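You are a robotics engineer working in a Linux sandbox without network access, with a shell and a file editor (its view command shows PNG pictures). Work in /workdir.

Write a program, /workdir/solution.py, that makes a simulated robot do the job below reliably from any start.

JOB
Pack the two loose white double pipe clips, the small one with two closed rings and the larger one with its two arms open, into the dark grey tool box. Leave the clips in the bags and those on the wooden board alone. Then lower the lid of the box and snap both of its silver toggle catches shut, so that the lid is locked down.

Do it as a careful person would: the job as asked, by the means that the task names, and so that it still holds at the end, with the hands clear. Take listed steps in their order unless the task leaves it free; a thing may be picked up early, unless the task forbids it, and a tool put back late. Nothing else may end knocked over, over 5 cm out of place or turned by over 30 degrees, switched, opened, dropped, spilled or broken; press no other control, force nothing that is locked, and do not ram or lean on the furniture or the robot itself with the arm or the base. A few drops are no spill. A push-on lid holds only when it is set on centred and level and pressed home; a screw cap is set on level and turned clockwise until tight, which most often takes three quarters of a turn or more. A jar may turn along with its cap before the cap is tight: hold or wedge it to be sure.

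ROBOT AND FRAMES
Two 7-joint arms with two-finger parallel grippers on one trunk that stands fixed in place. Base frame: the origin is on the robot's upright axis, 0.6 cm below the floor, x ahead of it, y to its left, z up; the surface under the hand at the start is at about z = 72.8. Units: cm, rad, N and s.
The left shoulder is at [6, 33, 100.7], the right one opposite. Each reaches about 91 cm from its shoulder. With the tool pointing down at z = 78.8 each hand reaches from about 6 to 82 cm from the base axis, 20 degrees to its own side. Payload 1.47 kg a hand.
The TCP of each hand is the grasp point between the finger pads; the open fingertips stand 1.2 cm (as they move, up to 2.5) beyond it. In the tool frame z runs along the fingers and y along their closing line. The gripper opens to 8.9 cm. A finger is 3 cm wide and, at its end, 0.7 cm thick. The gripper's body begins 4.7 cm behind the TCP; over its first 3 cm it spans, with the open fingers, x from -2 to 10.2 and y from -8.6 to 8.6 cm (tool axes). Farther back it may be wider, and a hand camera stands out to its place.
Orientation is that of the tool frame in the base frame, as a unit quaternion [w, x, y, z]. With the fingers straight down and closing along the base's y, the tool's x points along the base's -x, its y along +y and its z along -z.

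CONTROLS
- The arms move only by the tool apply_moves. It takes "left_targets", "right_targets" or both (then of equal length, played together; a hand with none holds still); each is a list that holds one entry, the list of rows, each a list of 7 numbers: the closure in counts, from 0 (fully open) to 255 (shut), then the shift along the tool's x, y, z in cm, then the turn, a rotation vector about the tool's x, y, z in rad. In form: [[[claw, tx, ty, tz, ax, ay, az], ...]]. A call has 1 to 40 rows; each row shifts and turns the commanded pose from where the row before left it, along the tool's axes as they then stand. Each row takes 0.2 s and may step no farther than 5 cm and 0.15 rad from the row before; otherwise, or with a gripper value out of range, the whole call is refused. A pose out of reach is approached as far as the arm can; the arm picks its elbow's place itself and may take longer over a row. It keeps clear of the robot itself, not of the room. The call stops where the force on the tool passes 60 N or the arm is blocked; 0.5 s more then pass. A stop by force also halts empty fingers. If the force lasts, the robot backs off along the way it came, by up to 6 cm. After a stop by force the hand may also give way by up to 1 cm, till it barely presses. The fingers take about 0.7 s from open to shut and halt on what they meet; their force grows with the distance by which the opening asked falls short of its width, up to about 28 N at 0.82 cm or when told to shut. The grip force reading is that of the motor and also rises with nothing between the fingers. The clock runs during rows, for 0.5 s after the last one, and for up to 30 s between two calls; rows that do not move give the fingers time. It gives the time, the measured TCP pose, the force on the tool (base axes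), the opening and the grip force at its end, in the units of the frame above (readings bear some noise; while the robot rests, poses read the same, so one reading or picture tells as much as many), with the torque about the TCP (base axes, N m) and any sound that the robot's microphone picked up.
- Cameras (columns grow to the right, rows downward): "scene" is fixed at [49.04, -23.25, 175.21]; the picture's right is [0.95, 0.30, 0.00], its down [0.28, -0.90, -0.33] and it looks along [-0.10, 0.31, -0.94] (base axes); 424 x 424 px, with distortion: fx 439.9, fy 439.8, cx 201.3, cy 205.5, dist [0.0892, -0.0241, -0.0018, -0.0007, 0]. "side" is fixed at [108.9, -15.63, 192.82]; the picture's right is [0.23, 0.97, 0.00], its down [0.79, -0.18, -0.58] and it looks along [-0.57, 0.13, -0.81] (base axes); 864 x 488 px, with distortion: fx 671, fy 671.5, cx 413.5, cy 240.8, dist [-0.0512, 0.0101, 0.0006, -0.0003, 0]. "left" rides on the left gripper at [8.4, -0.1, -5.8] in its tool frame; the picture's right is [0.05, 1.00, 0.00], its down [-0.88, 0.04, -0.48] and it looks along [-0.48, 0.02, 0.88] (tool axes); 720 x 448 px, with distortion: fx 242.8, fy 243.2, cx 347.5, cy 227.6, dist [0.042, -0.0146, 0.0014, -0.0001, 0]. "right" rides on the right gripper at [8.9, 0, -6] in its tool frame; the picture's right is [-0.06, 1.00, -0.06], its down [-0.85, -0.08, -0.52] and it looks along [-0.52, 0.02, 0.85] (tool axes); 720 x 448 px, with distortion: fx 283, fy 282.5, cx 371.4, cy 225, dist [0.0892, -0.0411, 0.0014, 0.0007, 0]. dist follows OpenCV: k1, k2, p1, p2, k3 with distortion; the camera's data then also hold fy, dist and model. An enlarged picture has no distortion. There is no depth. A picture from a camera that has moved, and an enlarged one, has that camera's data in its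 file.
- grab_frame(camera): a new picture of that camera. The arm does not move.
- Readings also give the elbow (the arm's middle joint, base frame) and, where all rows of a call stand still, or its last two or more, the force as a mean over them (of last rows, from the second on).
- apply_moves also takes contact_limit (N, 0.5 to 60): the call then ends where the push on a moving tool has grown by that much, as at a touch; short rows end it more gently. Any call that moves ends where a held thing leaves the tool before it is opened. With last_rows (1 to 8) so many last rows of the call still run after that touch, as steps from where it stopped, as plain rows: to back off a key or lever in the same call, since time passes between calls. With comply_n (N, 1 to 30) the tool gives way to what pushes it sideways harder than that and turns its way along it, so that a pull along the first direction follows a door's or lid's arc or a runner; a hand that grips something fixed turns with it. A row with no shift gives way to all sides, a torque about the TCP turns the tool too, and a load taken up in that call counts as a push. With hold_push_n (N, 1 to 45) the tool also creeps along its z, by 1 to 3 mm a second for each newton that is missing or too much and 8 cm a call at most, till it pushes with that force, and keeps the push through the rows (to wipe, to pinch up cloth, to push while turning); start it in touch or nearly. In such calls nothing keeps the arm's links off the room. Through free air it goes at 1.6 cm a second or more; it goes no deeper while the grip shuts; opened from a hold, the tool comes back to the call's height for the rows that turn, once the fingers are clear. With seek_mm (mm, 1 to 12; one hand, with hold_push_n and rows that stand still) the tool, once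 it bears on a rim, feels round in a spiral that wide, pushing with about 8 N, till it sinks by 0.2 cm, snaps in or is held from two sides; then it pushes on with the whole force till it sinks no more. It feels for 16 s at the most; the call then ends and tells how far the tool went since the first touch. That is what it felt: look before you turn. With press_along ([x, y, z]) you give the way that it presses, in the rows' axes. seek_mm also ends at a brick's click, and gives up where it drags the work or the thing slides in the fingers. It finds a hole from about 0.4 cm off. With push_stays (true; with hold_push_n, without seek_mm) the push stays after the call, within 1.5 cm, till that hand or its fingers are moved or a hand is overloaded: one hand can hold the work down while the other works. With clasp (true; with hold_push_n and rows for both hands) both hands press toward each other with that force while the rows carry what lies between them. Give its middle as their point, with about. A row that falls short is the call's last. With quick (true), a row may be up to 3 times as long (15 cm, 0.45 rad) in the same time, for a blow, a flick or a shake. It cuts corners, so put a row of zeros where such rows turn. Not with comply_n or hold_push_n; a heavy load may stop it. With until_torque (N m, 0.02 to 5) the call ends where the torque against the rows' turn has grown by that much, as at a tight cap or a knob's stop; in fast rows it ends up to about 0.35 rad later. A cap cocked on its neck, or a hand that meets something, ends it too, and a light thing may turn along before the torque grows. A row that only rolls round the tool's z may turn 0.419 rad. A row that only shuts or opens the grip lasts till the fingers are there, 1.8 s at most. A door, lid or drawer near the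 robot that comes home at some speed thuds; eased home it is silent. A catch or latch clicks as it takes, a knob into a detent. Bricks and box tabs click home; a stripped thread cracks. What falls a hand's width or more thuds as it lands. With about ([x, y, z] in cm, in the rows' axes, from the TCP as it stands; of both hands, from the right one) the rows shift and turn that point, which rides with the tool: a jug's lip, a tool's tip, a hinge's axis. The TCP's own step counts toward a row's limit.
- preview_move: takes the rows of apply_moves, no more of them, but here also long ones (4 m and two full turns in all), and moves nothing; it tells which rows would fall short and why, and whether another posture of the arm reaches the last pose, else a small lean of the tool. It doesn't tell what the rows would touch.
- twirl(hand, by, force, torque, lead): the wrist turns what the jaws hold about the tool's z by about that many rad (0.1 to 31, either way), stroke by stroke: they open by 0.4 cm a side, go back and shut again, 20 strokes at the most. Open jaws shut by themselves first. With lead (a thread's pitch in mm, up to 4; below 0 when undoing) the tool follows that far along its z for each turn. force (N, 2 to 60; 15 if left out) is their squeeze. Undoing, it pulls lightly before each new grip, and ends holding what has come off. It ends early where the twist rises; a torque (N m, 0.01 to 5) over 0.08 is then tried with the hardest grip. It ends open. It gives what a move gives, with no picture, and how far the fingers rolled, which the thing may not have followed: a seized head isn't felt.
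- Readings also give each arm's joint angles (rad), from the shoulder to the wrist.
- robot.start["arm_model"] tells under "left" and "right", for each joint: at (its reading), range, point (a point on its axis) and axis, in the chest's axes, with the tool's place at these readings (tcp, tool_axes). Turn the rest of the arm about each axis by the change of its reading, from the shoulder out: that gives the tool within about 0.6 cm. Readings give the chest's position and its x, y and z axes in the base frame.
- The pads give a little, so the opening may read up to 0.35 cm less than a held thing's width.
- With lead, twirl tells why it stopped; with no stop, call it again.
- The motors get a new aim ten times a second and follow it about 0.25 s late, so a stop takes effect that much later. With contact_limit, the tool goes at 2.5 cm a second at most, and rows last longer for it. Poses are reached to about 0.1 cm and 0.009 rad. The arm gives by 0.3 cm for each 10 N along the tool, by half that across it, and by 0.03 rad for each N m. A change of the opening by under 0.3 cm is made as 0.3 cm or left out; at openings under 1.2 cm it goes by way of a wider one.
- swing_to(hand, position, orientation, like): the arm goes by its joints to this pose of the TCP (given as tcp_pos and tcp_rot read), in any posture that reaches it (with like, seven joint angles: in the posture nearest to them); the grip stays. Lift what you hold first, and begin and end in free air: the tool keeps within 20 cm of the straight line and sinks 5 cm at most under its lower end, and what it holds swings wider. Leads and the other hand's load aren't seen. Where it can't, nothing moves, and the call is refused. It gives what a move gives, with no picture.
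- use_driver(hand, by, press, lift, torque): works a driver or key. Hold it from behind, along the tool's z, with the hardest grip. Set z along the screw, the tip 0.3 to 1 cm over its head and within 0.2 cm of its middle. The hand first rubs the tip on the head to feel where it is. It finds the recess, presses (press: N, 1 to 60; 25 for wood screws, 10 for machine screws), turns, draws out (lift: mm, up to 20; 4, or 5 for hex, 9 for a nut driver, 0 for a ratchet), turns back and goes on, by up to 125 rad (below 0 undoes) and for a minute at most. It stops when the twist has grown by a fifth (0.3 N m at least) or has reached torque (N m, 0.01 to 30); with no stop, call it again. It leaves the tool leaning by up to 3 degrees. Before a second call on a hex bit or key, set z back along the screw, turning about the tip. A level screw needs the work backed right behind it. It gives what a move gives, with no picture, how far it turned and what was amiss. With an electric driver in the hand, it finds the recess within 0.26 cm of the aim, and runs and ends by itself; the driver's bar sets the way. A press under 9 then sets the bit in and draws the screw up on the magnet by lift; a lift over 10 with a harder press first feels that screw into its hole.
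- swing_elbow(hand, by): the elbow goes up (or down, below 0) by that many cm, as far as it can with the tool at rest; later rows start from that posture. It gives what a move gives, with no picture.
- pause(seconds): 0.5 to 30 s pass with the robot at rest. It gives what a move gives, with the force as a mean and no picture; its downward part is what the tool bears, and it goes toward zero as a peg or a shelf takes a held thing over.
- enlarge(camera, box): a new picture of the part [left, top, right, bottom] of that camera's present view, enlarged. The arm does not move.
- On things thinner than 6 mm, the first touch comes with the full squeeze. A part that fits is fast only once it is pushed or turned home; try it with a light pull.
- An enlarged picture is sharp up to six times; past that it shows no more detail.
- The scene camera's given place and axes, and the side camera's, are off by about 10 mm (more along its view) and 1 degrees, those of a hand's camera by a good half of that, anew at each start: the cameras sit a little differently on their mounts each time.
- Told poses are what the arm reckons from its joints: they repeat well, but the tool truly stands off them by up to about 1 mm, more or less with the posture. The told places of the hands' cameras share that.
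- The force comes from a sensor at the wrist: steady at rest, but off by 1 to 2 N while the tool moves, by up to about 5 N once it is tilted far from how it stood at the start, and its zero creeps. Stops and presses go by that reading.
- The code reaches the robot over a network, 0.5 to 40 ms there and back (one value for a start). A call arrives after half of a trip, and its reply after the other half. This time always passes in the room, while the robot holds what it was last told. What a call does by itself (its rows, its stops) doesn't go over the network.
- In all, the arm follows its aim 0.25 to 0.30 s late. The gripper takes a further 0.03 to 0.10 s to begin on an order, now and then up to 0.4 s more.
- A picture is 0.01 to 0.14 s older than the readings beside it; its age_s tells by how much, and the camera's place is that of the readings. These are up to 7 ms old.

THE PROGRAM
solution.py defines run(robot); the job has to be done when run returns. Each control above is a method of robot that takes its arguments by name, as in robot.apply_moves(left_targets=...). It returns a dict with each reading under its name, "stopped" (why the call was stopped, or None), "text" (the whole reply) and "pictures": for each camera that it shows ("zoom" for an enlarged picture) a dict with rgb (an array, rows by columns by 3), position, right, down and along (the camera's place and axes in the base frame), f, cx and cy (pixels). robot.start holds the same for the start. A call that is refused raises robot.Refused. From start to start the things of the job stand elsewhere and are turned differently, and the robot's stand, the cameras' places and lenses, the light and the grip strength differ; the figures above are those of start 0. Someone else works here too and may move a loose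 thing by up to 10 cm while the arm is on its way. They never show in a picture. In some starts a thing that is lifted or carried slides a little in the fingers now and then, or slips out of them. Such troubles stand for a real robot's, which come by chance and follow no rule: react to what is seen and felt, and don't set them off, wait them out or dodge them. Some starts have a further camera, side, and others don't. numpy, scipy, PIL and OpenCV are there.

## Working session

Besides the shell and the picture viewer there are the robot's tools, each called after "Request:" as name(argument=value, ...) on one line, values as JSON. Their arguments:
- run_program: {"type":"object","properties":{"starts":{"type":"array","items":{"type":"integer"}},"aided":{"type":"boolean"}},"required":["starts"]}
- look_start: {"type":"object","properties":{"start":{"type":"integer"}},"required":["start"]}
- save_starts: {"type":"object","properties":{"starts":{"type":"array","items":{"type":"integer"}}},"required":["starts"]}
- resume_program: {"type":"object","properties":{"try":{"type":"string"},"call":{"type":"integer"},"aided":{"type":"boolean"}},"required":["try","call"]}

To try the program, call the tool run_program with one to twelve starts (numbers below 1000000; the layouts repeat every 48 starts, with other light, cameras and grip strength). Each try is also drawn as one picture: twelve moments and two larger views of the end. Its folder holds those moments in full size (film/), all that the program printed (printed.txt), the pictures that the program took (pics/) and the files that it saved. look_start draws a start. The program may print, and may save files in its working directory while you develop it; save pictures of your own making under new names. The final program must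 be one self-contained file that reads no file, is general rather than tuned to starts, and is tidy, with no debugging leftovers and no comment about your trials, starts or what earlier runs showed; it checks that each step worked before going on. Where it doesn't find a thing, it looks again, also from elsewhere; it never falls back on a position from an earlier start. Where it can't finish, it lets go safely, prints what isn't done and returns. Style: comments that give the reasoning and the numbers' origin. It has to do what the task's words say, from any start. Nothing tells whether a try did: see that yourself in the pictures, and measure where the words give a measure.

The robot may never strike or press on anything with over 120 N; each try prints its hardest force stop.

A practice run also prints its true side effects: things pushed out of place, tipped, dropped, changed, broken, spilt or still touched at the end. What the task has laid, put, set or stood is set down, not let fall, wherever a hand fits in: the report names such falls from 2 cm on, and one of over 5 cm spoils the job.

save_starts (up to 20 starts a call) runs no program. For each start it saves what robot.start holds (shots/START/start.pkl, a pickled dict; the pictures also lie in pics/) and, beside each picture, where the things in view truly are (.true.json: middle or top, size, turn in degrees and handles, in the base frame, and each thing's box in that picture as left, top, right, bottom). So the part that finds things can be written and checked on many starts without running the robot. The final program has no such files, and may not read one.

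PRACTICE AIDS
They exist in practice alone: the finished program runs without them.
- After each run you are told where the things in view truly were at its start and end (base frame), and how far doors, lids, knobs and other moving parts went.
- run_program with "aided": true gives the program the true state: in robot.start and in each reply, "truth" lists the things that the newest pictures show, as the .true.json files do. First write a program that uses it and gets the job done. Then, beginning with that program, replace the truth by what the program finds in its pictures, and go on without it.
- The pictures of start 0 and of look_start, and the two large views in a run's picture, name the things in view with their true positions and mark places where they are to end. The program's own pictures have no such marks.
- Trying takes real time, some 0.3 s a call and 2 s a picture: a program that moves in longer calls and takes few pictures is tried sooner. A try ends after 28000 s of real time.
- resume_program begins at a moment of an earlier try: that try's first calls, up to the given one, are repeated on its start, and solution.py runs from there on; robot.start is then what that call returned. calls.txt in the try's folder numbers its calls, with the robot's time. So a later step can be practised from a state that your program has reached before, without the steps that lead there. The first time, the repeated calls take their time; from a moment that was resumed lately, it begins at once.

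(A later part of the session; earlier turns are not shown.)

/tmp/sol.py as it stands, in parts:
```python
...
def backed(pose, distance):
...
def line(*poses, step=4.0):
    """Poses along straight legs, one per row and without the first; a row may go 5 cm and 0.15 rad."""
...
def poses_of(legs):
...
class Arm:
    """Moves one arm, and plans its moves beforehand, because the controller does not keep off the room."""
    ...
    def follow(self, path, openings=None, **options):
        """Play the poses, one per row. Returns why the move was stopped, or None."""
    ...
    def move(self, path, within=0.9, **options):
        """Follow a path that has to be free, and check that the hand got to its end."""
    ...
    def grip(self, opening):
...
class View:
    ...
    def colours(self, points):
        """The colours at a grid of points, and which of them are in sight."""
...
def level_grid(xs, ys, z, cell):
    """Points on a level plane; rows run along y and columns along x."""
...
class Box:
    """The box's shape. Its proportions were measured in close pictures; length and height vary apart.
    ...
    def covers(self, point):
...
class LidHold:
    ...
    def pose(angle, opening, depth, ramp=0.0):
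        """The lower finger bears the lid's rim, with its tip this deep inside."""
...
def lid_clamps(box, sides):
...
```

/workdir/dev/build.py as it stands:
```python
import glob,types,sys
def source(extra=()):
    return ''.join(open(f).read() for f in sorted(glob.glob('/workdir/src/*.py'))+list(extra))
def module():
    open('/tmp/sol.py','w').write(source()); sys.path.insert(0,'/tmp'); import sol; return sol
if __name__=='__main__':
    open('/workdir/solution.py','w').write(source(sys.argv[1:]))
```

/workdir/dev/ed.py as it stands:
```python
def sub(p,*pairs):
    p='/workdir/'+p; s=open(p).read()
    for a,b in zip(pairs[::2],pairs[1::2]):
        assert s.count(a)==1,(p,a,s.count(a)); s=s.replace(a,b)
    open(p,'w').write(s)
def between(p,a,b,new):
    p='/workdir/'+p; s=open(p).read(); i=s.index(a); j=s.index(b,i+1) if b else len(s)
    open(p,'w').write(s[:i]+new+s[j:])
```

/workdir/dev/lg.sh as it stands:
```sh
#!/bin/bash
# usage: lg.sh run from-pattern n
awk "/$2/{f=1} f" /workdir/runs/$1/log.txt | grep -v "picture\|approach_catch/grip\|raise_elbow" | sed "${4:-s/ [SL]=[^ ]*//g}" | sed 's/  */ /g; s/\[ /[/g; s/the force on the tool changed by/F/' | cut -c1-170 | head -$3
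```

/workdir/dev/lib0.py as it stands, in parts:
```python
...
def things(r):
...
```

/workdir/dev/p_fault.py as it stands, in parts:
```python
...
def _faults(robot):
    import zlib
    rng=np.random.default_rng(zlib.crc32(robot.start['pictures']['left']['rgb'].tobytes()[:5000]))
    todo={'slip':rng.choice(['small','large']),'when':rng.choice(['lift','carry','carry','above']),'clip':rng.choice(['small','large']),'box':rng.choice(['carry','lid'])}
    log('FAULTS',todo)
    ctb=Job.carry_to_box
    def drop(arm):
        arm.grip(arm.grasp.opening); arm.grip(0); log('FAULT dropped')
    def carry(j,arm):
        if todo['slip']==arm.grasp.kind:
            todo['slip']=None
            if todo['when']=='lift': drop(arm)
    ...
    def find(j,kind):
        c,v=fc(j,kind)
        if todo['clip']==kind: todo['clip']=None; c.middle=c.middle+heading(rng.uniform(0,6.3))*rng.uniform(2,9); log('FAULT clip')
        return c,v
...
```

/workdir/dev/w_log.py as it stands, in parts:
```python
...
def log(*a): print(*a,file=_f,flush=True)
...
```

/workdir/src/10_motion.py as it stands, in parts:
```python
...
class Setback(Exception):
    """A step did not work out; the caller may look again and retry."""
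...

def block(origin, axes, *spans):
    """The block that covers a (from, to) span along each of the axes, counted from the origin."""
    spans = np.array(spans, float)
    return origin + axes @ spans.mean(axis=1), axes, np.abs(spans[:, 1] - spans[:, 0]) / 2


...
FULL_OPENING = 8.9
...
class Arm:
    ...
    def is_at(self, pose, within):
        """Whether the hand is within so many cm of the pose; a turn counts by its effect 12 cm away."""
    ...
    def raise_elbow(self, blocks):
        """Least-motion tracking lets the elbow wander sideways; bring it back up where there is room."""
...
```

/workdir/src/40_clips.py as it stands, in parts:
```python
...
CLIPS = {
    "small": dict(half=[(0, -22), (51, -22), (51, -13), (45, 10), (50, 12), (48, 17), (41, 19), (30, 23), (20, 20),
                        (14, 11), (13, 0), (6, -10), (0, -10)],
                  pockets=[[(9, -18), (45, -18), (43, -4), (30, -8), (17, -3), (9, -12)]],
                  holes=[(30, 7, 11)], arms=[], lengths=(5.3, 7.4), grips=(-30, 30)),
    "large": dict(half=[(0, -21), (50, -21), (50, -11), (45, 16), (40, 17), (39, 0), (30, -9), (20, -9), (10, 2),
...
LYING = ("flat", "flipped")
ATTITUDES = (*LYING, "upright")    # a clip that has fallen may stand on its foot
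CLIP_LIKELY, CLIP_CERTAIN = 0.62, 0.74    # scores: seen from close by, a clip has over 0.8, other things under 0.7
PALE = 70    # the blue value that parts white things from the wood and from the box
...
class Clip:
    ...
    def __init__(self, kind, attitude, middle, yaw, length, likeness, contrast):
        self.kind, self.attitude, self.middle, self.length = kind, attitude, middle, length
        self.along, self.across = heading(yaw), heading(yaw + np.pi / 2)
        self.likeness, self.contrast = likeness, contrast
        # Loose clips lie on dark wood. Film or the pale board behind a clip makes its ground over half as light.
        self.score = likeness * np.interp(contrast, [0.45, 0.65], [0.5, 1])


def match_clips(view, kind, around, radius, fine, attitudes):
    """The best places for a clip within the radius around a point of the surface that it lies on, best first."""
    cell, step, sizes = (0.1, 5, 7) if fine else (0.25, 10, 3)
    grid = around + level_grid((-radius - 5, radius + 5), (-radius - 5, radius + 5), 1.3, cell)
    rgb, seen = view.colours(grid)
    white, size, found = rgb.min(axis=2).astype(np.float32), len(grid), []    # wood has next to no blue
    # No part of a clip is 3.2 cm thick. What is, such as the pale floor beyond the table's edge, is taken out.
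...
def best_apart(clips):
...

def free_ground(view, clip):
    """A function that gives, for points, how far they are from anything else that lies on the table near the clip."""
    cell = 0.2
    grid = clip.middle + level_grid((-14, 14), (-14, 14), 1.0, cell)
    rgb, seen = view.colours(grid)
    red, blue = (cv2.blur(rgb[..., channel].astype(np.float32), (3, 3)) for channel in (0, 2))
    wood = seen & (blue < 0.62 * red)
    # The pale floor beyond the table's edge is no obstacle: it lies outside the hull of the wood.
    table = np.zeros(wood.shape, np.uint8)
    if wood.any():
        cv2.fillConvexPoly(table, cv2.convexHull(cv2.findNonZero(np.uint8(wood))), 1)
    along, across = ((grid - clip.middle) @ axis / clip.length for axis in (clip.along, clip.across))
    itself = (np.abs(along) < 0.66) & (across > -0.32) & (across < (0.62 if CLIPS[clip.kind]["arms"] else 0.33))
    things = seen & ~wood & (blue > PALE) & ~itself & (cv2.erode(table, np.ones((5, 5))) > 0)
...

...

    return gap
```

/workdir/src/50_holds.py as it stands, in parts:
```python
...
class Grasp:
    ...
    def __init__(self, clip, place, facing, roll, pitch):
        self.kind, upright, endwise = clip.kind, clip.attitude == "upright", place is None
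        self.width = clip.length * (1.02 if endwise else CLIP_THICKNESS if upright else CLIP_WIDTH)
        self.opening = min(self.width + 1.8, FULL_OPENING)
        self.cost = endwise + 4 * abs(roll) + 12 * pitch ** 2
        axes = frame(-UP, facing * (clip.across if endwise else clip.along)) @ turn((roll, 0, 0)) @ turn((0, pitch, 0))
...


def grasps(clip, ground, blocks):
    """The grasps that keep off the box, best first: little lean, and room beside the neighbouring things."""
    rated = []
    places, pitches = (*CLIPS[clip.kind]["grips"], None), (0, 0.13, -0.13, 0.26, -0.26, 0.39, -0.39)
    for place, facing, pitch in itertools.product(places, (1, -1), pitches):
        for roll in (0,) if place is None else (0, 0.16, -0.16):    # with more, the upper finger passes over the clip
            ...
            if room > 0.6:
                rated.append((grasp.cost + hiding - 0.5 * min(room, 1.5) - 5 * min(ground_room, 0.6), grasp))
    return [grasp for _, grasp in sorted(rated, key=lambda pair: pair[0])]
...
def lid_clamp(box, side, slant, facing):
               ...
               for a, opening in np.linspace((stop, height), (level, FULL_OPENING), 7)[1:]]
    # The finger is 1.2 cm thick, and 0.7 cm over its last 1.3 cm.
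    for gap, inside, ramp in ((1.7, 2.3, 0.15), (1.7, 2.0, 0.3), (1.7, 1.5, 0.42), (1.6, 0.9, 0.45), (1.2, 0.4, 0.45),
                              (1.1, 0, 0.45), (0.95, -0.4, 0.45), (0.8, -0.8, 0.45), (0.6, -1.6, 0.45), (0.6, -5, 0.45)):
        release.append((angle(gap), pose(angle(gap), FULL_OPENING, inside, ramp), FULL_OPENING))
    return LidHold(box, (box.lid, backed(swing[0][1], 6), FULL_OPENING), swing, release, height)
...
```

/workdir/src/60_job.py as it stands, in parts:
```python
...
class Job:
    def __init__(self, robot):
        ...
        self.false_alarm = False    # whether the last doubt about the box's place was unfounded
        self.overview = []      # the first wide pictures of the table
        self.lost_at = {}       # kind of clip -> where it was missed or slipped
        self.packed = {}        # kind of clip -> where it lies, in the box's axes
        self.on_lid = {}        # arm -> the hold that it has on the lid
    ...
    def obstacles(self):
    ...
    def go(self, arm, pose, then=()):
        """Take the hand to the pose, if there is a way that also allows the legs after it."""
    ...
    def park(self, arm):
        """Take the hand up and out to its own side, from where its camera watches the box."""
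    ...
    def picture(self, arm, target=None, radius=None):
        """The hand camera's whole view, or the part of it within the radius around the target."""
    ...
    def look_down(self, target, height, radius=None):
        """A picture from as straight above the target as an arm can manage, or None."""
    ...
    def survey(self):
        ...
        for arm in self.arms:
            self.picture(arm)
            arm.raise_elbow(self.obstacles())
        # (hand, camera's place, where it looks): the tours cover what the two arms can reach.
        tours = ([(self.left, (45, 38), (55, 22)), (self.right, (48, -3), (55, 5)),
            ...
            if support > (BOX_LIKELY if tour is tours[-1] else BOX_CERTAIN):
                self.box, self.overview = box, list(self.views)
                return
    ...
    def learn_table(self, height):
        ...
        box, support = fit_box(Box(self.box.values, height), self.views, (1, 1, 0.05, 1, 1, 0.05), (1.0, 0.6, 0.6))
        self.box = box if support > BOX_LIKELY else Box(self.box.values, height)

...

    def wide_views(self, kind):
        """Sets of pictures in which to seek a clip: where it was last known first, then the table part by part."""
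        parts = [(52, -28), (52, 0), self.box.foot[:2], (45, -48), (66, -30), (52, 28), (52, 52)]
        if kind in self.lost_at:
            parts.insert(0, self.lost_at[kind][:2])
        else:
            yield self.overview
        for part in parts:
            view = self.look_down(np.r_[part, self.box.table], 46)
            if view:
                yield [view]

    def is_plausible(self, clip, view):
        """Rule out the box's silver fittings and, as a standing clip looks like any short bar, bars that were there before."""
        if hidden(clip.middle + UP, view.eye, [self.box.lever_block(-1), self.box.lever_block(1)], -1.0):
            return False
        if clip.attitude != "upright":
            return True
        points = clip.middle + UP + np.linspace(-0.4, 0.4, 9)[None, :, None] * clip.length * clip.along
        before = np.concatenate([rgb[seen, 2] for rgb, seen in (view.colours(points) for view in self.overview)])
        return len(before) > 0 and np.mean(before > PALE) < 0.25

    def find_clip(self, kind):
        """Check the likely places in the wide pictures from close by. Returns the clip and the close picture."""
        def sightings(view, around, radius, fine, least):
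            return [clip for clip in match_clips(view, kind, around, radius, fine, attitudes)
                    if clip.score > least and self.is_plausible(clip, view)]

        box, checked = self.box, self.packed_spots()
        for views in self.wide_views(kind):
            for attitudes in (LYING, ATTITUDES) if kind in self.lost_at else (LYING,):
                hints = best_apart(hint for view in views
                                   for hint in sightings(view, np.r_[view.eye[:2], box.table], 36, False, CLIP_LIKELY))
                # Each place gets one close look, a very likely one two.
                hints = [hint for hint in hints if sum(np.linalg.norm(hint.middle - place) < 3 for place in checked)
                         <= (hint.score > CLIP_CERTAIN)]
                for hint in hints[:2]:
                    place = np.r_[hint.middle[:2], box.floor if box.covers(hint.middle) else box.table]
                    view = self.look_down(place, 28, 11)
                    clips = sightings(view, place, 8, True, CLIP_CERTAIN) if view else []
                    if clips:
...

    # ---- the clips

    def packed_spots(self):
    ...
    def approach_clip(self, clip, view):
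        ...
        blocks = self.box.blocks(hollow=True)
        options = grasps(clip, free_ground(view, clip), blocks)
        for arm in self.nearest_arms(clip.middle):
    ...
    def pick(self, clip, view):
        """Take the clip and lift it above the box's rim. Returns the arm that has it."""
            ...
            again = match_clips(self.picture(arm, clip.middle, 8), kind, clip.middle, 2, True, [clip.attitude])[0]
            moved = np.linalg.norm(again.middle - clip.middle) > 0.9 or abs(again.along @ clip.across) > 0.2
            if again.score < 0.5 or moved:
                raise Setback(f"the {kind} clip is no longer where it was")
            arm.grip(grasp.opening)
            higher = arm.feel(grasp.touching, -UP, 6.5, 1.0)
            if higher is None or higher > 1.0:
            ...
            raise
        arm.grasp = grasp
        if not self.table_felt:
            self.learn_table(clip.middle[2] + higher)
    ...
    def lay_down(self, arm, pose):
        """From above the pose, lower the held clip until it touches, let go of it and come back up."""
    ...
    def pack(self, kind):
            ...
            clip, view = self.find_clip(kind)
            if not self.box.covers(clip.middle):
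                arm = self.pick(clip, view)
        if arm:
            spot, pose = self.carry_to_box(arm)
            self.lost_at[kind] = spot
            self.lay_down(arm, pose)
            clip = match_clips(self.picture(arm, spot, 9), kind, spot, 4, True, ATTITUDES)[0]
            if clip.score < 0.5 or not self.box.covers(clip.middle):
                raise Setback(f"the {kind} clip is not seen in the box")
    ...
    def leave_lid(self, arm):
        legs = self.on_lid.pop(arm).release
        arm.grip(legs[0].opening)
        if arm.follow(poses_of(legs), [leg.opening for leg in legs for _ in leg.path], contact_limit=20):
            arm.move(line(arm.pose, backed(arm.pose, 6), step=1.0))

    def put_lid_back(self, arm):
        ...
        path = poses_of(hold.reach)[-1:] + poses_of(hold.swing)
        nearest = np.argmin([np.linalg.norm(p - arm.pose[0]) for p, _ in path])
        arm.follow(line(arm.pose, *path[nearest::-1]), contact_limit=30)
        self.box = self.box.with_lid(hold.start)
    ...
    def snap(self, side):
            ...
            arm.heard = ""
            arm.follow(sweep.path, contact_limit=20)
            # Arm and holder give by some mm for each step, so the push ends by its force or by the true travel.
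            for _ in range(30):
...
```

```bash
cd /workdir && dev/lg.sh 021_start4833 '^143 ' 200 | grep "B=\|lid=\|refit" | head -9 | cut -c1-170; grep -h "leave_lid [LR] 1[0-9]" runs/0{17,18,19,21}*/log.txt | sed 's/  */ /g; s/ [SL]=[^ ]*//g' | awk '{$1=$2=$3="";print}' | sed 's/\[[^]]*\]//' | cut -c1-100
```

```text
 > refit_box [55.53 13.95 6.54 38.53 12.88 106.46] z71.95 sup 0.63 (0.1s)
148 t218 lower_lid/take_lid/grip L 1 [70.31 34.43 99.29] F [1.3 0.8 -0.1] op 5.64 B=55.4,13.8,-84.0,0 lid=104.9
149 t228 lower_lid/swing_lid L 23 [49.17 32.02 91.22] F [1. 0. -4.5] op 5.61 B=55.4,13.7,-84.0,0 lid=13.6
150 t229 lower_lid/leave_lid/grip L 1 [49.14 31.89 91.26] F [-0.1 -2.9 -3.9] op 6.11 lid=12.9
151 t235 lower_lid/leave_lid L 19 [47.97 36.01 92.25] F [-0.1 -0.5 -0.4] op 8.87 HEARD:click B=54.6,16.7,-86.0,0 lid=-0.0
 > refit_box [54.63 16.68 4.84 38.54 12.87 -0.01] z71.95 sup 0.89 (12.9s)
171 t285 snap R 27 [41.53 4.74 87.21] F [-9.4 -3.1 0.3] op 0.0 B=54.9,16.6,-86.0,0 cr=3.3
172 t286 snap R 1 [41.74 4.74 87.23] F [-11.7 -3.3 -1.6] op 0.0 B=55.1,16.6,-86.0,0 cr=3.1
173 t287 snap R 1 [41.85 4.72 87.24] F [-13.5 -3.7 -2.3] op 0.0 B=55.2,16.6,-85.0,0 cr=2.9
   R 19  F [-4.5 -0.2 0.5] op 8.88 HEARD:click lid=-0.0
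   R 19  F [-2.3 -2.3 0.1] op 8.88 HEARD:click lid=-0.0
   R 19  F [0. 0.5 0.4] op 8.84 HEARD:click B=49.4,27.9,-79.0,0 lid=-0.0
   L 19  F [-0.3 2.1 -0.2] op 8.88 HEARD:click B=58.0,11.8,-85.0,0 lid=-0.0
   R 19  F [ 0.9 -0.2 -0.7] op 8.9 HEARD:click lid=-0.0
   L 19  F [ 0.1 -3.2 -2.6] op 8.89 HEARD:click B=50.4,-5.4,67.0,0 lid=-0.0
   R 19  F [-0.5 -0.1 0.6] op 8.87 HEARD:click B=55.5,15.0,-86.0,0 lid=-0.0
   R 19  F [ 0. 0.7 -0.3] op 8.88 HEARD:click B=58.2,12.0,-92.0,0 lid=-0.0
   R 19  F [-0.3 -0.4 0.5] op 8.87 HEARD:click B=57.8,6.2,-92.0,0 lid=-0.0
   L 19  F [ 0.2 0. -0.2] op 8.88 HEARD:click B=60.1,8.2,-78.0,0 lid=-0.0
   L 19  F [-0.4 0.3 1.2] op 8.88 HEARD:click lid=-0.0
   R 19  F [ 0.2 0.4 -0.7] op 8.88 HEARD:click B=62.1,2.8,-94.0,0 lid=-0.0
   L 19  F [-0.3 -0.8 0.4] op 8.89 HEARD:click B=60.1,0.6,-81.0,0 lid=-0.0
   R 19  F [ 0. 0.7 -0.1] op 8.87 HEARD:click B=52.7,12.6,-84.0,0 lid=-0.0
   R 19  F [ 0.1 -0.7 0.1] op 8.89 HEARD:click B=54.4,12.0,-92.0,0 lid=-0.0
   L 19  F [0.2 0.3 0. ] op 8.89 HEARD:click B=50.7,-0.9,-78.0,0 lid=-0.0
   R 19  F [ 1.3 0.2 -2. ] op 8.88 HEARD:click lid=-0.0
   R 19  F [-0.2 -0.3 0. ] op 8.87 HEARD:click B=55.1,15.6,-88.0,0 lid=-0.0
   L 19  F [-0.8 0.3 0.5] op 8.88 HEARD:click B=55.6,15.3,-82.0,0 lid=-0.0
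   R 19  F [-0.1 0.1 -0.1] op 8.83 HEARD:click B=52.9,13.5,-88.0,0 lid=-0.0
   L 19  F [-0.1 -0.5 -0.4] op 8.87 HEARD:click B=54.6,16.7,-86.0,0 lid=-0.0
```

```bash
cd /workdir && cat > dev/p_rel.py <<'E'

def _run(robot):
    rd=dict(robot.start); import pickle
    st=dict(robot.start)
    log(list(st))
    L,R=[Arm(robot,h,rd) for h in('left','right')]; L.other,R.other=R,L
    box=Box([55.62,13.86,np.radians(6.32),38.53,12.87,np.radians(104.45)],71.95)
    d=lambda h:np.linalg.norm(poses_of(h.swing)[-1][0]-L.pose[0])+10*np.linalg.norm(poses_of(h.swing)[-1][1]-L.pose[1])
    hold=min(lid_clamps(box,(-1,1)),key=d); log(d(hold))
    for leg in hold.release:
        L.follow(leg.path,[leg.opening]*len(leg.path),contact_limit=20)
E
python3 dev/build.py dev/w_log.py dev/p_rel.py
```

```text
(no output)
```

Request:
resume_program(try="021_start4833", call=150, aided=true)

```text
start 4833: the program ran to its end; ended at 245 s after 16 calls; force stops 0; side effects: none; picture: runs/022_start4833/film.png
truly, at the start (base frame, cm): small double pipe clip middle [56.4, -14.3, 72.6], turned -113.0 degrees; tool box top [55.5, 13.9, 72.3], turned -84.0 degrees; large double pipe clip middle [49.6, -18.9, 72.6], turned 115.0 degrees; tool box lid middle [72.6, 15.7, 94.0], turned to 105.0 degrees (shut 0.0, open 105.0); left tool box catch middle [41.3, 23.2, 82.0], turned to 80.0 degrees (shut 0.0, open 80.0); right tool box catch middle [43.6, 1.7, 82.0], turned to 80.0 degrees (shut 0.0, open 80.0)
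truly, at the end (base frame, cm): small double pipe clip middle [56.3, 5.6, 73.0], turned 65.0 degrees; tool box top [55.1, 14.8, 72.3], turned -85.0 degrees; large double pipe clip middle [55.0, 17.1, 73.0], turned -85.0 degrees; tool box lid middle [54.7, 14.8, 89.0], turned to -0.0 degrees (shut 0.0, open 105.0); left tool box catch middle [41.1, 24.5, 82.0], turned to 80.0 degrees (shut 0.0, open 80.0); right tool box catch middle [43.0, 2.9, 82.0], turned to 80.0 degrees (shut 0.0, open 80.0); front right small clip lid middle [63.0, 45.1, 76.1], turned to -0.0 degrees (shut 0.0, open 150.0); back right small clip lid middle [66.4, 43.8, 76.1], turned to -0.0 degrees (shut 0.0, open 150.0); large loose clip left lid middle [56.9, 20.6, 73.0], turned to 97.0 degrees (shut 0.0, open 150.0); tool box middle [55.1, 14.8, 78.2], turned -85.0 degrees; large clip jaw middle [55.9, 17.8, 73.0], turned to -5.0 degrees (shut -5.0, open 20.0); large clip jaw middle [56.0, 16.6, 73.0], turned to -5.0 degrees (shut -5.0, open 20.0); front right large clip lid middle [70.9, 42.1, 76.7], turned to -0.0 degrees (shut 0.0, open 150.0); large loose clip right lid middle [57.6, 14.6, 73.0], turned to 70.0 degrees (shut 0.0, open 150.0); long plastic pipe middle [68.7, 50.1, 75.3], turned -111.0 degrees; back right large clip lid middle [74.2, 40.9, 76.7], turned to -0.0 degrees (shut 0.0, open 150.0)
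truly, parts that move: tool box lid turns from 0 (shut) to 105 (open) degrees: 105 at the start, -0 to 105 on the way, -0 at the end; left tool box catch turns from 0 (shut) to 80 (open) degrees: 80 at the start, 80 to 80 on the way, 80 at the end; right tool box catch turns from 0 (shut) to 80 (open) degrees: 80 at the start, 80 to 80 on the way, 80 at the end; large clip jaw turns from -5 (shut) to 20 (open) degrees: -5 at the start, -5 to -5 on the way, -5 at the end; large clip jaw turns from -5 (shut) to 20 (open) degrees: -5 at the start, -5 to -5 on the way, -5 at the end; large loose clip right lid turns from 0 (shut) to 150 (open) degrees: 70 at the start, 70 to 70 on the way, 70 at the end; large loose clip left lid turns from 0 (shut) to 150 (open) degrees: 97 at the start, 97 to 97 on the way, 97 at the end; small loose clip right lid turns from 0 (shut) to 150 (open) degrees: -0 at the start, -0 to -0 on the way, -0 at the end
```

```bash
cd /workdir && r=$(ls -d runs/022*); tail -n +3 $r/log.txt | sed 's/  */ /g; s/ [SL]=[^ ]*//g' | cut -c1-130
```

```text
0.3045299468915208
1 t230 _run_module_as_main L 1 [49.15 31.92 91.26] F [-0.2 -3. -4.1] op 6.11 
2 t231 _run_module_as_main L 1 [49.1 31.84 91.29] F [-1.2 -0.3 -3.9] op 6.79 B=55.4,13.8,-84.0,0 lid=11.6
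3 t232 _run_module_as_main L 1 [49.06 31.7 91.23] F [-0.8 2.1 -3.9] op 7.32 lid=10.4
4 t234 _run_module_as_main L 1 [48.94 31.26 91.23] F [-1.7 1.9 -3.9] op 7.87 B=55.4,13.6,-84.0,0 lid=9.4
5 t235 _run_module_as_main L 1 [48.92 31.12 91.28] F [-1.3 -2.3 -4.2] op 8.43 lid=8.5
6 t236 _run_module_as_main L 1 [48.86 31.05 91.14] F [-1.6 -1.3 -3.6] op 8.87 B=55.4,13.7,-84.0,0 lid=7.1
7 t237 _run_module_as_main L 2 [48.84 30.45 90.91] F [-0.6 -2.6 -4.3] op 8.87 lid=7.2
8 t238 _run_module_as_main L 2 [48.91 30.16 90.78] F [ 0.1 -2.5 -5. ] op 8.87 B=55.4,13.9,-84.0,0 lid=7.8
9 t239 _run_module_as_main L 1 [48.85 30.32 90.63] F [-1.1 -1. -4.6] op 8.87 B=55.4,14.0,-84.0,0
10 t239 _run_module_as_main L 1 [48.86 30.59 90.8 ] F [ 0.6 -2.3 -4.9] op 8.87 B=55.4,14.1,-85.0,0 lid=8.2
11 t240 _run_module_as_main L 1 [48.59 30.97 90.48] F [-0.3 -2.2 -4.5] op 8.87 B=55.3,14.1,-85.0,0 lid=6.2
12 t241 _run_module_as_main L 1 [48.51 31.48 90.6 ] F [ 0.1 -2.2 -4.7] op 8.87 lid=6.0
13 t242 _run_module_as_main L 1 [48.46 31.73 90.64] F [ 0. -2.2 -4.7] op 8.87 B=55.4,14.2,-85.0,0 lid=5.7
14 t242 _run_module_as_main L 1 [48.33 32.12 90.54] F [ 0.8 -2.7 -4.8] op 8.87 B=55.3,14.2,-85.0,0 lid=4.6
15 t243 _run_module_as_main L 1 [48.28 32.77 90.84] F [-0.5 -2.1 -3.4] op 8.87 B=55.2,14.8,-85.0,0 lid=5.3
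16 t245 _run_module_as_main L 2 [47.89 35.97 92.22] F [ 0. -0.3 -0.2] op 8.87 HEARD:click B=55.1,14.8,-85.0,0 lid=-0.0
END {'S': ((56.3, 5.6, 73.0), 65.0, 0), 'B': ((55.1, 14.8), -85.0, 0), 'L': ((55.0, 17.1, 73.0), -85.0, 0), 'lid': -0.0, 'cl': 80.
```

```bash
cd /workdir && python3 - <<'E'
import sys; sys.path.insert(0,'dev')
from ed import sub,between
sub('src/50_holds.py',"""    # The finger is 1.2 cm thick, and 0.7 cm over its last 1.3 cm.
    for gap, inside, ramp in ((1.7, 2.3, 0.15), (1.7, 2.0, 0.3), (1.7, 1.5, 0.42), (1.6, 0.9, 0.45), (1.2, 0.4, 0.45),
                              (1.1, 0, 0.45), (0.95, -0.4, 0.45), (0.8, -0.8, 0.45), (0.6, -1.6, 0.45), (0.6, -5, 0.45)):
""","""    # The finger is 1.2 cm thick, and 0.7 cm over its last 1.3 cm. A steeper ramp would set the upper finger on the lid.
    for gap, inside, ramp in ((1.7, 2.4, 0.13), (1.7, 2.3, 0.26), (1.75, 2.1, 0.39), (1.8, 1.8, 0.52), (1.7, 1.3, 0.55),
                              (1.5, 0.8, 0.55), (1.25, 0.4, 0.55), (1.05, 0, 0.55), (0, -4.6, 0.55)):
""")
sub('src/60_job.py',"""        legs = self.on_lid.pop(arm).release
        arm.grip(legs[0].opening)
        if arm.follow(poses_of(legs), [leg.opening for leg in legs for _ in leg.path], contact_limit=20):
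            arm.move(line(arm.pose, backed(arm.pose, 6), step=1.0))
""","""        \"\"\"Let go as planned. The last pull is brisk, so that the light box has no time to follow the finger.\"\"\"
        *legs, last = self.on_lid.pop(arm).release
        arm.grip(legs[0].opening)
        arm.follow(poses_of(legs), [leg.opening for leg in legs for _ in leg.path], contact_limit=20)
        arm.move(line(arm.pose, last.path[-1], step=8.0), quick=True)
""")
E
cat > dev/p_rel.py <<'E'

def _run(robot):
    rd=dict(robot.start)
    L,R=[Arm(robot,h,rd) for h in('left','right')]; L.other,R.other=R,L
    box=Box([55.62,13.86,np.radians(6.32),38.53,12.87,np.radians(104.45)],71.95)
    d=lambda h:np.linalg.norm(poses_of(h.swing)[-1][0]-L.pose[0])+10*np.linalg.norm(poses_of(h.swing)[-1][1]-L.pose[1])
    hold=min(lid_clamps(box,(-1,1)),key=d)
    j=Job.__new__(Job); j.on_lid={L:hold}; j.leave_lid(L)
E
python3 dev/build.py dev/w_log.py dev/p_rel.py
```

```text
(no output)
```

Request:
resume_program(try="021_start4833", call=150, aided=true)

```text
start 4833: the program ran to its end; ended at 234 s after 3 calls; force stops 0; side effects: none; picture: runs/023_start4833/film.png
truly, at the start (base frame, cm): small double pipe clip middle [56.4, -14.3, 72.6], turned -113.0 degrees; tool box top [55.5, 13.9, 72.3], turned -84.0 degrees; large double pipe clip middle [49.6, -18.9, 72.6], turned 115.0 degrees; tool box lid middle [72.6, 15.7, 94.0], turned to 105.0 degrees (shut 0.0, open 105.0); left tool box catch middle [41.3, 23.2, 82.0], turned to 80.0 degrees (shut 0.0, open 80.0); right tool box catch middle [43.6, 1.7, 82.0], turned to 80.0 degrees (shut 0.0, open 80.0)
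truly, at the end (base frame, cm): small double pipe clip middle [56.6, 4.8, 73.0], turned 66.0 degrees; tool box top [55.3, 14.0, 72.3], turned -84.0 degrees; large double pipe clip middle [55.2, 16.3, 73.0], turned -84.0 degrees; tool box lid middle [54.9, 13.9, 89.0], turned to -0.0 degrees (shut 0.0, open 105.0); left tool box catch middle [41.2, 23.5, 82.0], turned to 80.0 degrees (shut 0.0, open 80.0); right tool box catch middle [43.3, 1.8, 82.0], turned to 80.0 degrees (shut 0.0, open 80.0); front right small clip lid middle [63.0, 45.1, 76.1], turned to -0.0 degrees (shut 0.0, open 150.0); back right small clip lid middle [66.4, 43.8, 76.1], turned to -0.0 degrees (shut 0.0, open 150.0); tool box middle [55.3, 14.0, 78.2], turned -84.0 degrees; large clip jaw middle [56.0, 16.9, 73.0], turned to -5.0 degrees (shut -5.0, open 20.0); large clip jaw middle [56.1, 15.8, 73.0], turned to -5.0 degrees (shut -5.0, open 20.0); front right large clip lid middle [70.9, 42.1, 76.7], turned to -0.0 degrees (shut 0.0, open 150.0); large loose clip right lid middle [57.8, 13.7, 73.0], turned to 70.0 degrees (shut 0.0, open 150.0); long plastic pipe middle [68.7, 50.1, 75.3], turned -111.0 degrees; back right large clip lid middle [74.2, 40.9, 76.7], turned to -0.0 degrees (shut 0.0, open 150.0); wide waste pipe middle [71.3, 24.1, 73.9], turned -99.0 degrees
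truly, parts that move: tool box lid turns from 0 (shut) to 105 (open) degrees: 105 at the start, -0 to 105 on the way, -0 at the end; left tool box catch turns from 0 (shut) to 80 (open) degrees: 80 at the start, 80 to 80 on the way, 80 at the end; right tool box catch turns from 0 (shut) to 80 (open) degrees: 80 at the start, 80 to 80 on the way, 80 at the end; front right small clip lid turns from 0 (shut) to 150 (open) degrees: -0 at the start, -0 to -0 on the way, -0 at the end; large clip jaw turns from -5 (shut) to 20 (open) degrees: -5 at the start, -5 to -5 on the way, -5 at the end; large clip jaw turns from -5 (shut) to 20 (open) degrees: -5 at the start, -5 to -5 on the way, -5 at the end; back right small clip lid turns from 0 (shut) to 150 (open) degrees: -0 at the start, -0 to -0 on the way, -0 at the end; large loose clip right lid turns from 0 (shut) to 150 (open) degrees: 70 at the start, 70 to 70 on the way, 70 at the end
```

```bash
cd /workdir && r=$(ls -d runs/023*); tail -n +2 $r/log.txt | sed 's/  */ /g; s/ [SL]=[^ ]*//g' | cut -c1-130; sed -i 's/    j=Job.__new__/    hold.release=hold.release[:7]+[Leg([(hold.release[6].path[-1][0]-6*box.along,hold.release[6].path[-1][1])],8.9,[],0)]; j=Job.__new__/' dev/p_rel.py; python3 dev/build.py dev/w_log.py dev/p_rel.py
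```

```text
1 t230 leave_lid/grip L 1 [49.15 31.92 91.26] F [-0.1 -3.1 -4.1] op 6.11 
2 t234 _run_module_as_main/leave_lid L 14 [48.54 31. 90.34] F [-1. -1.4 -4.1] op 8.83 B=55.4,13.9,-84.0,0 lid=5.3
3 t234 leave_lid L 1 [47.74 34.87 91.83] F [-0.2 -0.4 -0.2] op 8.83 HEARD:click B=55.3,14.0,-84.0,0 lid=-0.0
END {'S': ((56.6, 4.8, 73.0), 66.0, 0), 'B': ((55.3, 14.0), -84.0, 0), 'L': ((55.2, 16.3, 73.0), -84.0, 0), 'lid': -0.0, 'cl': 80.
```

Request:
resume_program(try="021_start4833", call=150, aided=true)

```text
start 4833: the program ran to its end; ended at 234 s after 3 calls; force stops 0; side effects: the hand isn't clear of tool box lid; picture: runs/024_start4833/film.png
truly, at the start (base frame, cm): small double pipe clip middle [56.4, -14.3, 72.6], turned -113.0 degrees; tool box top [55.5, 13.9, 72.3], turned -84.0 degrees; large double pipe clip middle [49.6, -18.9, 72.6], turned 115.0 degrees; tool box lid middle [72.6, 15.7, 94.0], turned to 105.0 degrees (shut 0.0, open 105.0); left tool box catch middle [41.3, 23.2, 82.0], turned to 80.0 degrees (shut 0.0, open 80.0); right tool box catch middle [43.6, 1.7, 82.0], turned to 80.0 degrees (shut 0.0, open 80.0)
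truly, at the end (base frame, cm): small double pipe clip middle [56.0, 6.2, 73.0], turned 64.0 degrees; tool box top [55.1, 15.5, 72.3], turned -86.0 degrees; large double pipe clip middle [55.0, 17.7, 73.0], turned -86.0 degrees; tool box lid middle [54.6, 15.4, 89.0], turned to -0.0 degrees (shut 0.0, open 105.0); left tool box catch middle [41.3, 25.5, 82.0], turned to 80.0 degrees (shut 0.0, open 80.0); right tool box catch middle [42.6, 3.8, 82.0], turned to 80.0 degrees (shut 0.0, open 80.0); front right small clip lid middle [63.0, 45.1, 76.1], turned to -0.0 degrees (shut 0.0, open 150.0); back right small clip lid middle [66.4, 43.8, 76.1], turned to -0.0 degrees (shut 0.0, open 150.0); tool box middle [55.1, 15.5, 78.2], turned -86.0 degrees; large clip jaw middle [55.9, 18.4, 73.0], turned to -5.0 degrees (shut -5.0, open 20.0); large clip jaw middle [55.9, 17.2, 73.0], turned to -5.0 degrees (shut -5.0, open 20.0); front right large clip lid middle [70.9, 42.1, 76.7], turned to -0.0 degrees (shut 0.0, open 150.0); long plastic pipe middle [68.7, 50.1, 75.3], turned -111.0 degrees; large loose clip right lid middle [57.5, 15.1, 73.0], turned to 70.0 degrees (shut 0.0, open 150.0); back right large clip lid middle [74.2, 40.9, 76.7], turned to -0.0 degrees (shut 0.0, open 150.0); wide waste pipe middle [71.3, 24.1, 73.9], turned -99.0 degrees
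truly, parts that move: tool box lid turns from 0 (shut) to 105 (open) degrees: 105 at the start, -0 to 105 on the way, -0 at the end; left tool box catch turns from 0 (shut) to 80 (open) degrees: 80 at the start, 80 to 80 on the way, 80 at the end; right tool box catch turns from 0 (shut) to 80 (open) degrees: 80 at the start, 80 to 80 on the way, 80 at the end; front right small clip lid turns from 0 (shut) to 150 (open) degrees: -0 at the start, -0 to -0 on the way, -0 at the end; large clip jaw turns from -5 (shut) to 20 (open) degrees: -5 at the start, -5 to -5 on the way, -5 at the end; large clip jaw turns from -5 (shut) to 20 (open) degrees: -5 at the start, -5 to -5 on the way, -5 at the end; back right small clip lid turns from 0 (shut) to 150 (open) degrees: -0 at the start, -0 to -0 on the way, -0 at the end; large loose clip right lid turns from 0 (shut) to 150 (open) degrees: 70 at the start, 70 to 70 on the way, 70 at the end
```

```bash
cd /workdir && r=$(ls -d runs/024*); tail -n +2 $r/log.txt | sed 's/  */ /g; s/ [SL]=[^ ]*//g' | cut -c1-130; python3 dev/build.py dev/w_log.py
```

```text
1 t230 leave_lid/grip L 1 [49.15 31.92 91.26] F [-0.1 -3.1 -4. ] op 6.11 
2 t232 _run_module_as_main/leave_lid L 7 [48.88 30.69 90.97] F [ 0.9 0.1 -4.4] op 8.87 B=55.4,13.9,-84.0,0 lid=7.3
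3 t234 leave_lid L 1 [48.27 36.35 91.05] F [-0.1 -0.6 -0.3] op 8.87 HEARD:click B=55.1,15.5,-86.0,0 lid=-0.0
END {'S': ((56.0, 6.2, 73.0), 64.0, 0), 'B': ((55.1, 15.5), -86.0, 0), 'L': ((55.0, 17.7, 73.0), -86.0, 0), 'lid': -0.0, 'cl': 80.
```

```bash
cd /workdir && python3 - <<'E'
import sys; sys.path.insert(0,'dev')
from ed import sub,between
sub('src/40_clips.py',"def free_ground(view, clip):",'''def newcomer(before, now, table, known):
    """The place, off the known ones, where something pale has turned up between two pictures from one viewpoint."""
    cell = 0.25
    grid = level_grid((25, 90), (-75, 75), table + 1.3, cell)
    (old, seen_before), (new, seen_now) = before.colours(grid), now.colours(grid)
    fresh = seen_before & seen_now & (new[..., 2] > 1.8 * cv2.dilate(old[..., 2], np.ones((3, 3))) + 20)
    for place in known:
        fresh &= np.linalg.norm(grid - place, axis=2) > 5
    area = cv2.GaussianBlur(np.float32(fresh), (0, 0), 2.0 / cell) * 2 * np.pi * 2.0 ** 2    # within about 2 cm
    return grid.reshape(-1, 3)[area.argmax()] if area.max() > 2.0 else None    # a clip gives 5 square cm or more


def free_ground(view, clip):''',"    # a clip that has fallen may stand on its foot","    # a clip that has fallen may stand on its foot or its arms")
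sub('src/50_holds.py',"""        self.opening = min(self.width + 1.8, FULL_OPENING)
""","""        self.opening = min(self.width + (3.0 if upright else 1.8), FULL_OPENING)    # a standing clip is seen less exactly
""","self.kind, upright, endwise = clip.kind, clip.attitude","self.kind, self.place = clip.kind, place\n        upright, endwise = clip.attitude",
'''def grasps(clip, ground, blocks):
    """The grasps that keep off the box, best first: little lean, and room beside the neighbouring things."""
    rated = []
    places, pitches = (*CLIPS[clip.kind]["grips"], None), (0, 0.13, -0.13, 0.26, -0.26, 0.39, -0.39)
    for place, facing, pitch in itertools.product(places, (1, -1), pitches):''','''def grasps(clip, ground, blocks, missed):
    """The grasps that keep off the box, best first: little lean, room beside the neighbours, no miss at that place."""
    rated, places = [], CLIPS[clip.kind]["grips"] + ((None,) if clip.attitude in LYING else ())
    for place, facing, pitch in itertools.product(places, (1, -1), (0, 0.13, -0.13, 0.26, -0.26, 0.39, -0.39)):''',
"""                rated.append((grasp.cost + hiding - 0.5 * min(room, 1.5) - 5 * min(ground_room, 0.6), grasp))""",
"""                comfort = 0.5 * min(room, 1.5) + 5 * min(ground_room, 0.6)
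                rated.append((grasp.cost + hiding + 2 * missed.count(place) - comfort, grasp))""")
between('src/60_job.py',"    def wide_views(self, kind):","    # ---- the clips",'''    def wide_views(self, kind):
        """Sets of pictures in which to seek a clip: where it was last known first, then the table part by part."""
        parts = [(52, -28), (52, 0), self.box.foot[:2], (45, -48), (66, -30), (52, 28), (52, 52)]
        if kind in self.lost_at:
            parts.insert(0, self.lost_at[kind][:2])
        else:
            yield [view for _, _, view in self.overview]
        for part in parts:
            view = self.look_down(np.r_[part, self.box.table], 46)
            if view:
                yield [view]

    def close_look(self, kind, place, radius, attitudes):
        """The best match for a clip near the place, with the picture; None if no camera gets there."""
        place = np.r_[place[:2], self.box.floor if self.box.covers(place) else self.box.table]
        view = self.look_down(place, 28, 11)
        return view and (match_clips(view, kind, place, radius, True, attitudes)[0], view)

    def find_fallen_clip(self, kind):
        """A clip that stands on edge or lies across something matches poorly, but it shows as a change on the table."""
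        by_distance = sorted(self.overview, key=lambda entry: np.linalg.norm(entry[2].eye - self.lost_at[kind]))
        for arm, pose, before in by_distance[:4]:
            self.park(arm.other)
            if self.go(arm, pose):
                place = newcomer(before, self.picture(arm), self.box.table, self.packed_spots())
                found = place is not None and self.close_look(kind, place, 2, ATTITUDES)
                # The second look is from right above it, where its unknown height does not shift it.
                found = found and self.close_look(kind, found[0].middle, 2, ATTITUDES)
                if found and found[0].score > CLIP_POSSIBLE:
                    return found
        return None

    def find_clip(self, kind):
        """Check the likely places in the wide pictures from close by. Returns the clip and the close picture."""
        checked = self.packed_spots()
        for number, views in enumerate(self.wide_views(kind)):
            hints = best_apart(hint for view in views
                               for hint in match_clips(view, kind, np.r_[view.eye[:2], self.box.table], 36, False, LYING))
            for hint in hints[:2]:
                # A likely place gets one close look, a very likely one two.
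                looks = sum(np.linalg.norm(hint.middle - place) < 3 for place in checked)
                if looks < sum(hint.score > least for least in (CLIP_LIKELY, CLIP_CERTAIN)):
                    checked.append(hint.middle)
                    found = self.close_look(kind, hint.middle, 8, LYING)
                    if found and found[0].score > CLIP_CERTAIN:
                        return found
            found = number == 0 and kind in self.lost_at and self.find_fallen_clip(kind)
            if found:
                return found
        raise Setback(f"the {kind} clip was not found")

''')
sub('src/40_clips.py',"CLIP_LIKELY, CLIP_CERTAIN = 0.62, 0.74    # scores: seen from close by, a clip has over 0.8, other things under 0.7",
"# Scores: from close by, a lying clip has over 0.8, one in a poor place about 0.6, and other things up to 0.65.\nCLIP_POSSIBLE, CLIP_LIKELY, CLIP_CERTAIN = 0.5, 0.62, 0.74")
sub('src/60_job.py',"""        self.overview = []      # the first wide pictures of the table
        self.lost_at = {}       # kind of clip -> where it was missed or slipped
""","""        self.overview = []      # the first wide pictures of the table, each after its arm and that arm's pose
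        self.lost_at = {}       # kind of clip -> where it was missed or slipped
        self.missed = {kind: [] for kind in CLIPS}    # the places on it at which a grasp has failed
        self.settled = set()    # the kinds that may stay as they lie, if that is in the box
""","""            self.picture(arm)
            arm.raise_elbow(self.obstacles())
""","""            self.overview.append((arm, arm.pose, self.picture(arm)))
            arm.raise_elbow(self.obstacles())
""","""                    self.picture(arm)
            table =""","""                    self.overview.append((arm, arm.pose, self.picture(arm)))
            table =""","self.box, self.overview = box, list(self.views)","self.box = box",
"grasps(clip, free_ground(view, clip), blocks)","grasps(clip, free_ground(view, clip), blocks, self.missed[clip.kind])",
"""            moved = np.linalg.norm(again.middle - clip.middle) > 0.9 or abs(again.along @ clip.across) > 0.2
            if again.score < 0.5 or moved:
                raise Setback(f"the {kind} clip is no longer where it was")
            arm.grip(grasp.opening)
""","""            if not again.agrees_with(clip):
                raise Setback(f"the {kind} clip is no longer where it was")
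            self.missed[kind].append(grasp.place)    # until it proves good
            arm.grip(grasp.opening)
""","""        arm.grasp = grasp
        if not self.table_felt:""","""        arm.grasp, self.missed[kind] = grasp, []
        self.settled.discard(kind)
        if not self.table_felt:""",
"""            if not self.box.covers(clip.middle):
                arm = self.pick(clip, view)
""","""            if not self.box.covers(clip.middle):
                arm = self.pick(clip, view)
            elif kind not in self.settled:
                self.settled.add(kind)    # it has fallen in; if the hand gets at it, it is laid down properly
                arm = self.pick(clip, view)
""","""            self.lay_down(arm, pose)
            clip =""","""            self.lay_down(arm, pose)
            self.settled.add(kind)
            clip =""","if clip.score < 0.5 or not","if clip.score < CLIP_POSSIBLE or not",
"""            arm.follow(sweep.path, contact_limit=20)
""","""            path = sweep.path
            for _ in range(3):    # a stop while the lever is still well out is a passing snag
                if not arm.follow(path, contact_limit=20) or arm.is_at(path[-1], 2.0):
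                    break
                path = line(arm.pose, *path[nearest(path, arm.pose):])
""","""        nearest = np.argmin([np.linalg.norm(p - arm.pose[0]) for p, _ in path])
        arm.follow(line(arm.pose, *path[nearest::-1]), contact_limit=30)""","""        arm.follow(line(arm.pose, *path[nearest(path, arm.pose)::-1]), contact_limit=30)""")
sub('src/10_motion.py',"def block(origin, axes, *spans):",'''def nearest(path, pose):
    return int(np.argmin([np.linalg.norm(p - pose[0]) for p, _ in path]))


def block(origin, axes, *spans):''')
sub('src/40_clips.py',"""[0.45, 0.65], [0.5, 1])
""",'''[0.45, 0.65], [0.5, 1])

    def agrees_with(self, earlier):
        """Whether this sighting, made slantwise along the clip, confirms one from above."""
        shift = self.middle - earlier.middle
        if earlier.attitude == "upright" or earlier.score < CLIP_CERTAIN:    # its height is unknown
            return abs(shift @ earlier.across) < 1.5
        return self.score > CLIP_POSSIBLE and np.linalg.norm(shift) < 0.9 and abs(self.along @ earlier.across) < 0.2
''')
E
sed -i "s/c.middle=c.middle+heading(rng.uniform(0,6.3))\*rng.uniform(2,9)/c.middle=c.middle+heading(rng.uniform(3.2,6.2))*rng.uniform(2,6)/; s/'when':rng.choice(\['lift','carry','carry','above'\])/'when':rng.choice(['lift','carry','carry','above'])/" dev/p_fault.py
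grep -n "grasps(" dev/*.py | cut -c1-120; (python3 dev/e_plan.py -k -q $(seq 0 17) > /tmp/p1.txt 2>&1 & python3 dev/e_plan.py -k -q $(seq 18 35) 1000 > /tmp/p2.txt 2>&1; wait); cat /tmp/p1.txt /tmp/p2.txt | cut -c1-100 | head -50
```

```text
multiprocessing.pool.RemoteTraceback: 
"""
Traceback (most recent call last):
  File "/workdir/dev/e_plan.py", line 53, in job
    def job(a): return one(*a)
                       ~~~^^^^
  File "/workdir/dev/e_plan.py", line 50, in one
    try: S.run(r)
         ~~~~~^^^
  File "/tmp/sol.py", line 1616, in run
    while steps and job.attempt(*steps[0][1:]):
                    ~~~~~~~~~~~^^^^^^^^^^^^^^^
  File "/workdir/dev/e_plan.py", line 42, in attempt
    try: step(*a)
         ~~~~^^^^
  File "/tmp/sol.py", line 1507, in lower_lid
    self.leave_lid(arm.other)
    ~~~~~~~~~~~~~~^^^^^^^^^^^
  File "/tmp/sol.py", line 1475, in leave_lid
    arm.move(line(arm.pose, last.path[-1], step=8.0), quick=True)
    ~~~~~~~~^^^^^^^^^^^^^^^^^^^^^^^^^^^^^^^^^^^^^^^^^^^^^^^^^^^^^
  File "/tmp/sol.py", line 283, in move
    stopped = self.follow(path, **options)
  File "/tmp/sol.py", line 265, in follow
    reply = self.robot.apply_moves(**{self.hand + "_targets": [rows[:40]]}, **options)
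  File "/workdir/dev/fake.py", line 25, in apply_moves
    assert np.linalg.norm(row[1:4])<=5 and np.linalg.norm(row[4:])<=.15,row
           ^^^^^^^^^^^^^^^^^^^^^^^^^^^^^^^^^^^^^^^^^^^^^^^^^^^^^^^^^^^^
AssertionError: [169, -0.0017159953364135224, -0.0023797335321189797, -6.00175654504422, 0.0, 0.0, 0
"""

The above exception was the direct cause of the following exception:

Traceback (most recent call last):
  File "/workdir/dev/e_plan.py", line 59, in <module>
    for o in p.imap(job,[(s,None if seed is None else seed*2000+s) for s in L]):
             ~~~~~~^^^^^^^^^^^^^^^^^^^^^^^^^^^^^^^^^^^^^^^^^^^^^^^^^^^^^^^^^^^^
AssertionError: [169, -0.0017159953364135224, -0.0023797335321189797, -6.00175654504422, 0.0, 0.0, 0
multiprocessing.pool.RemoteTraceback: 
"""
Traceback (most recent call last):
  File "/workdir/dev/e_plan.py", line 53, in job
```

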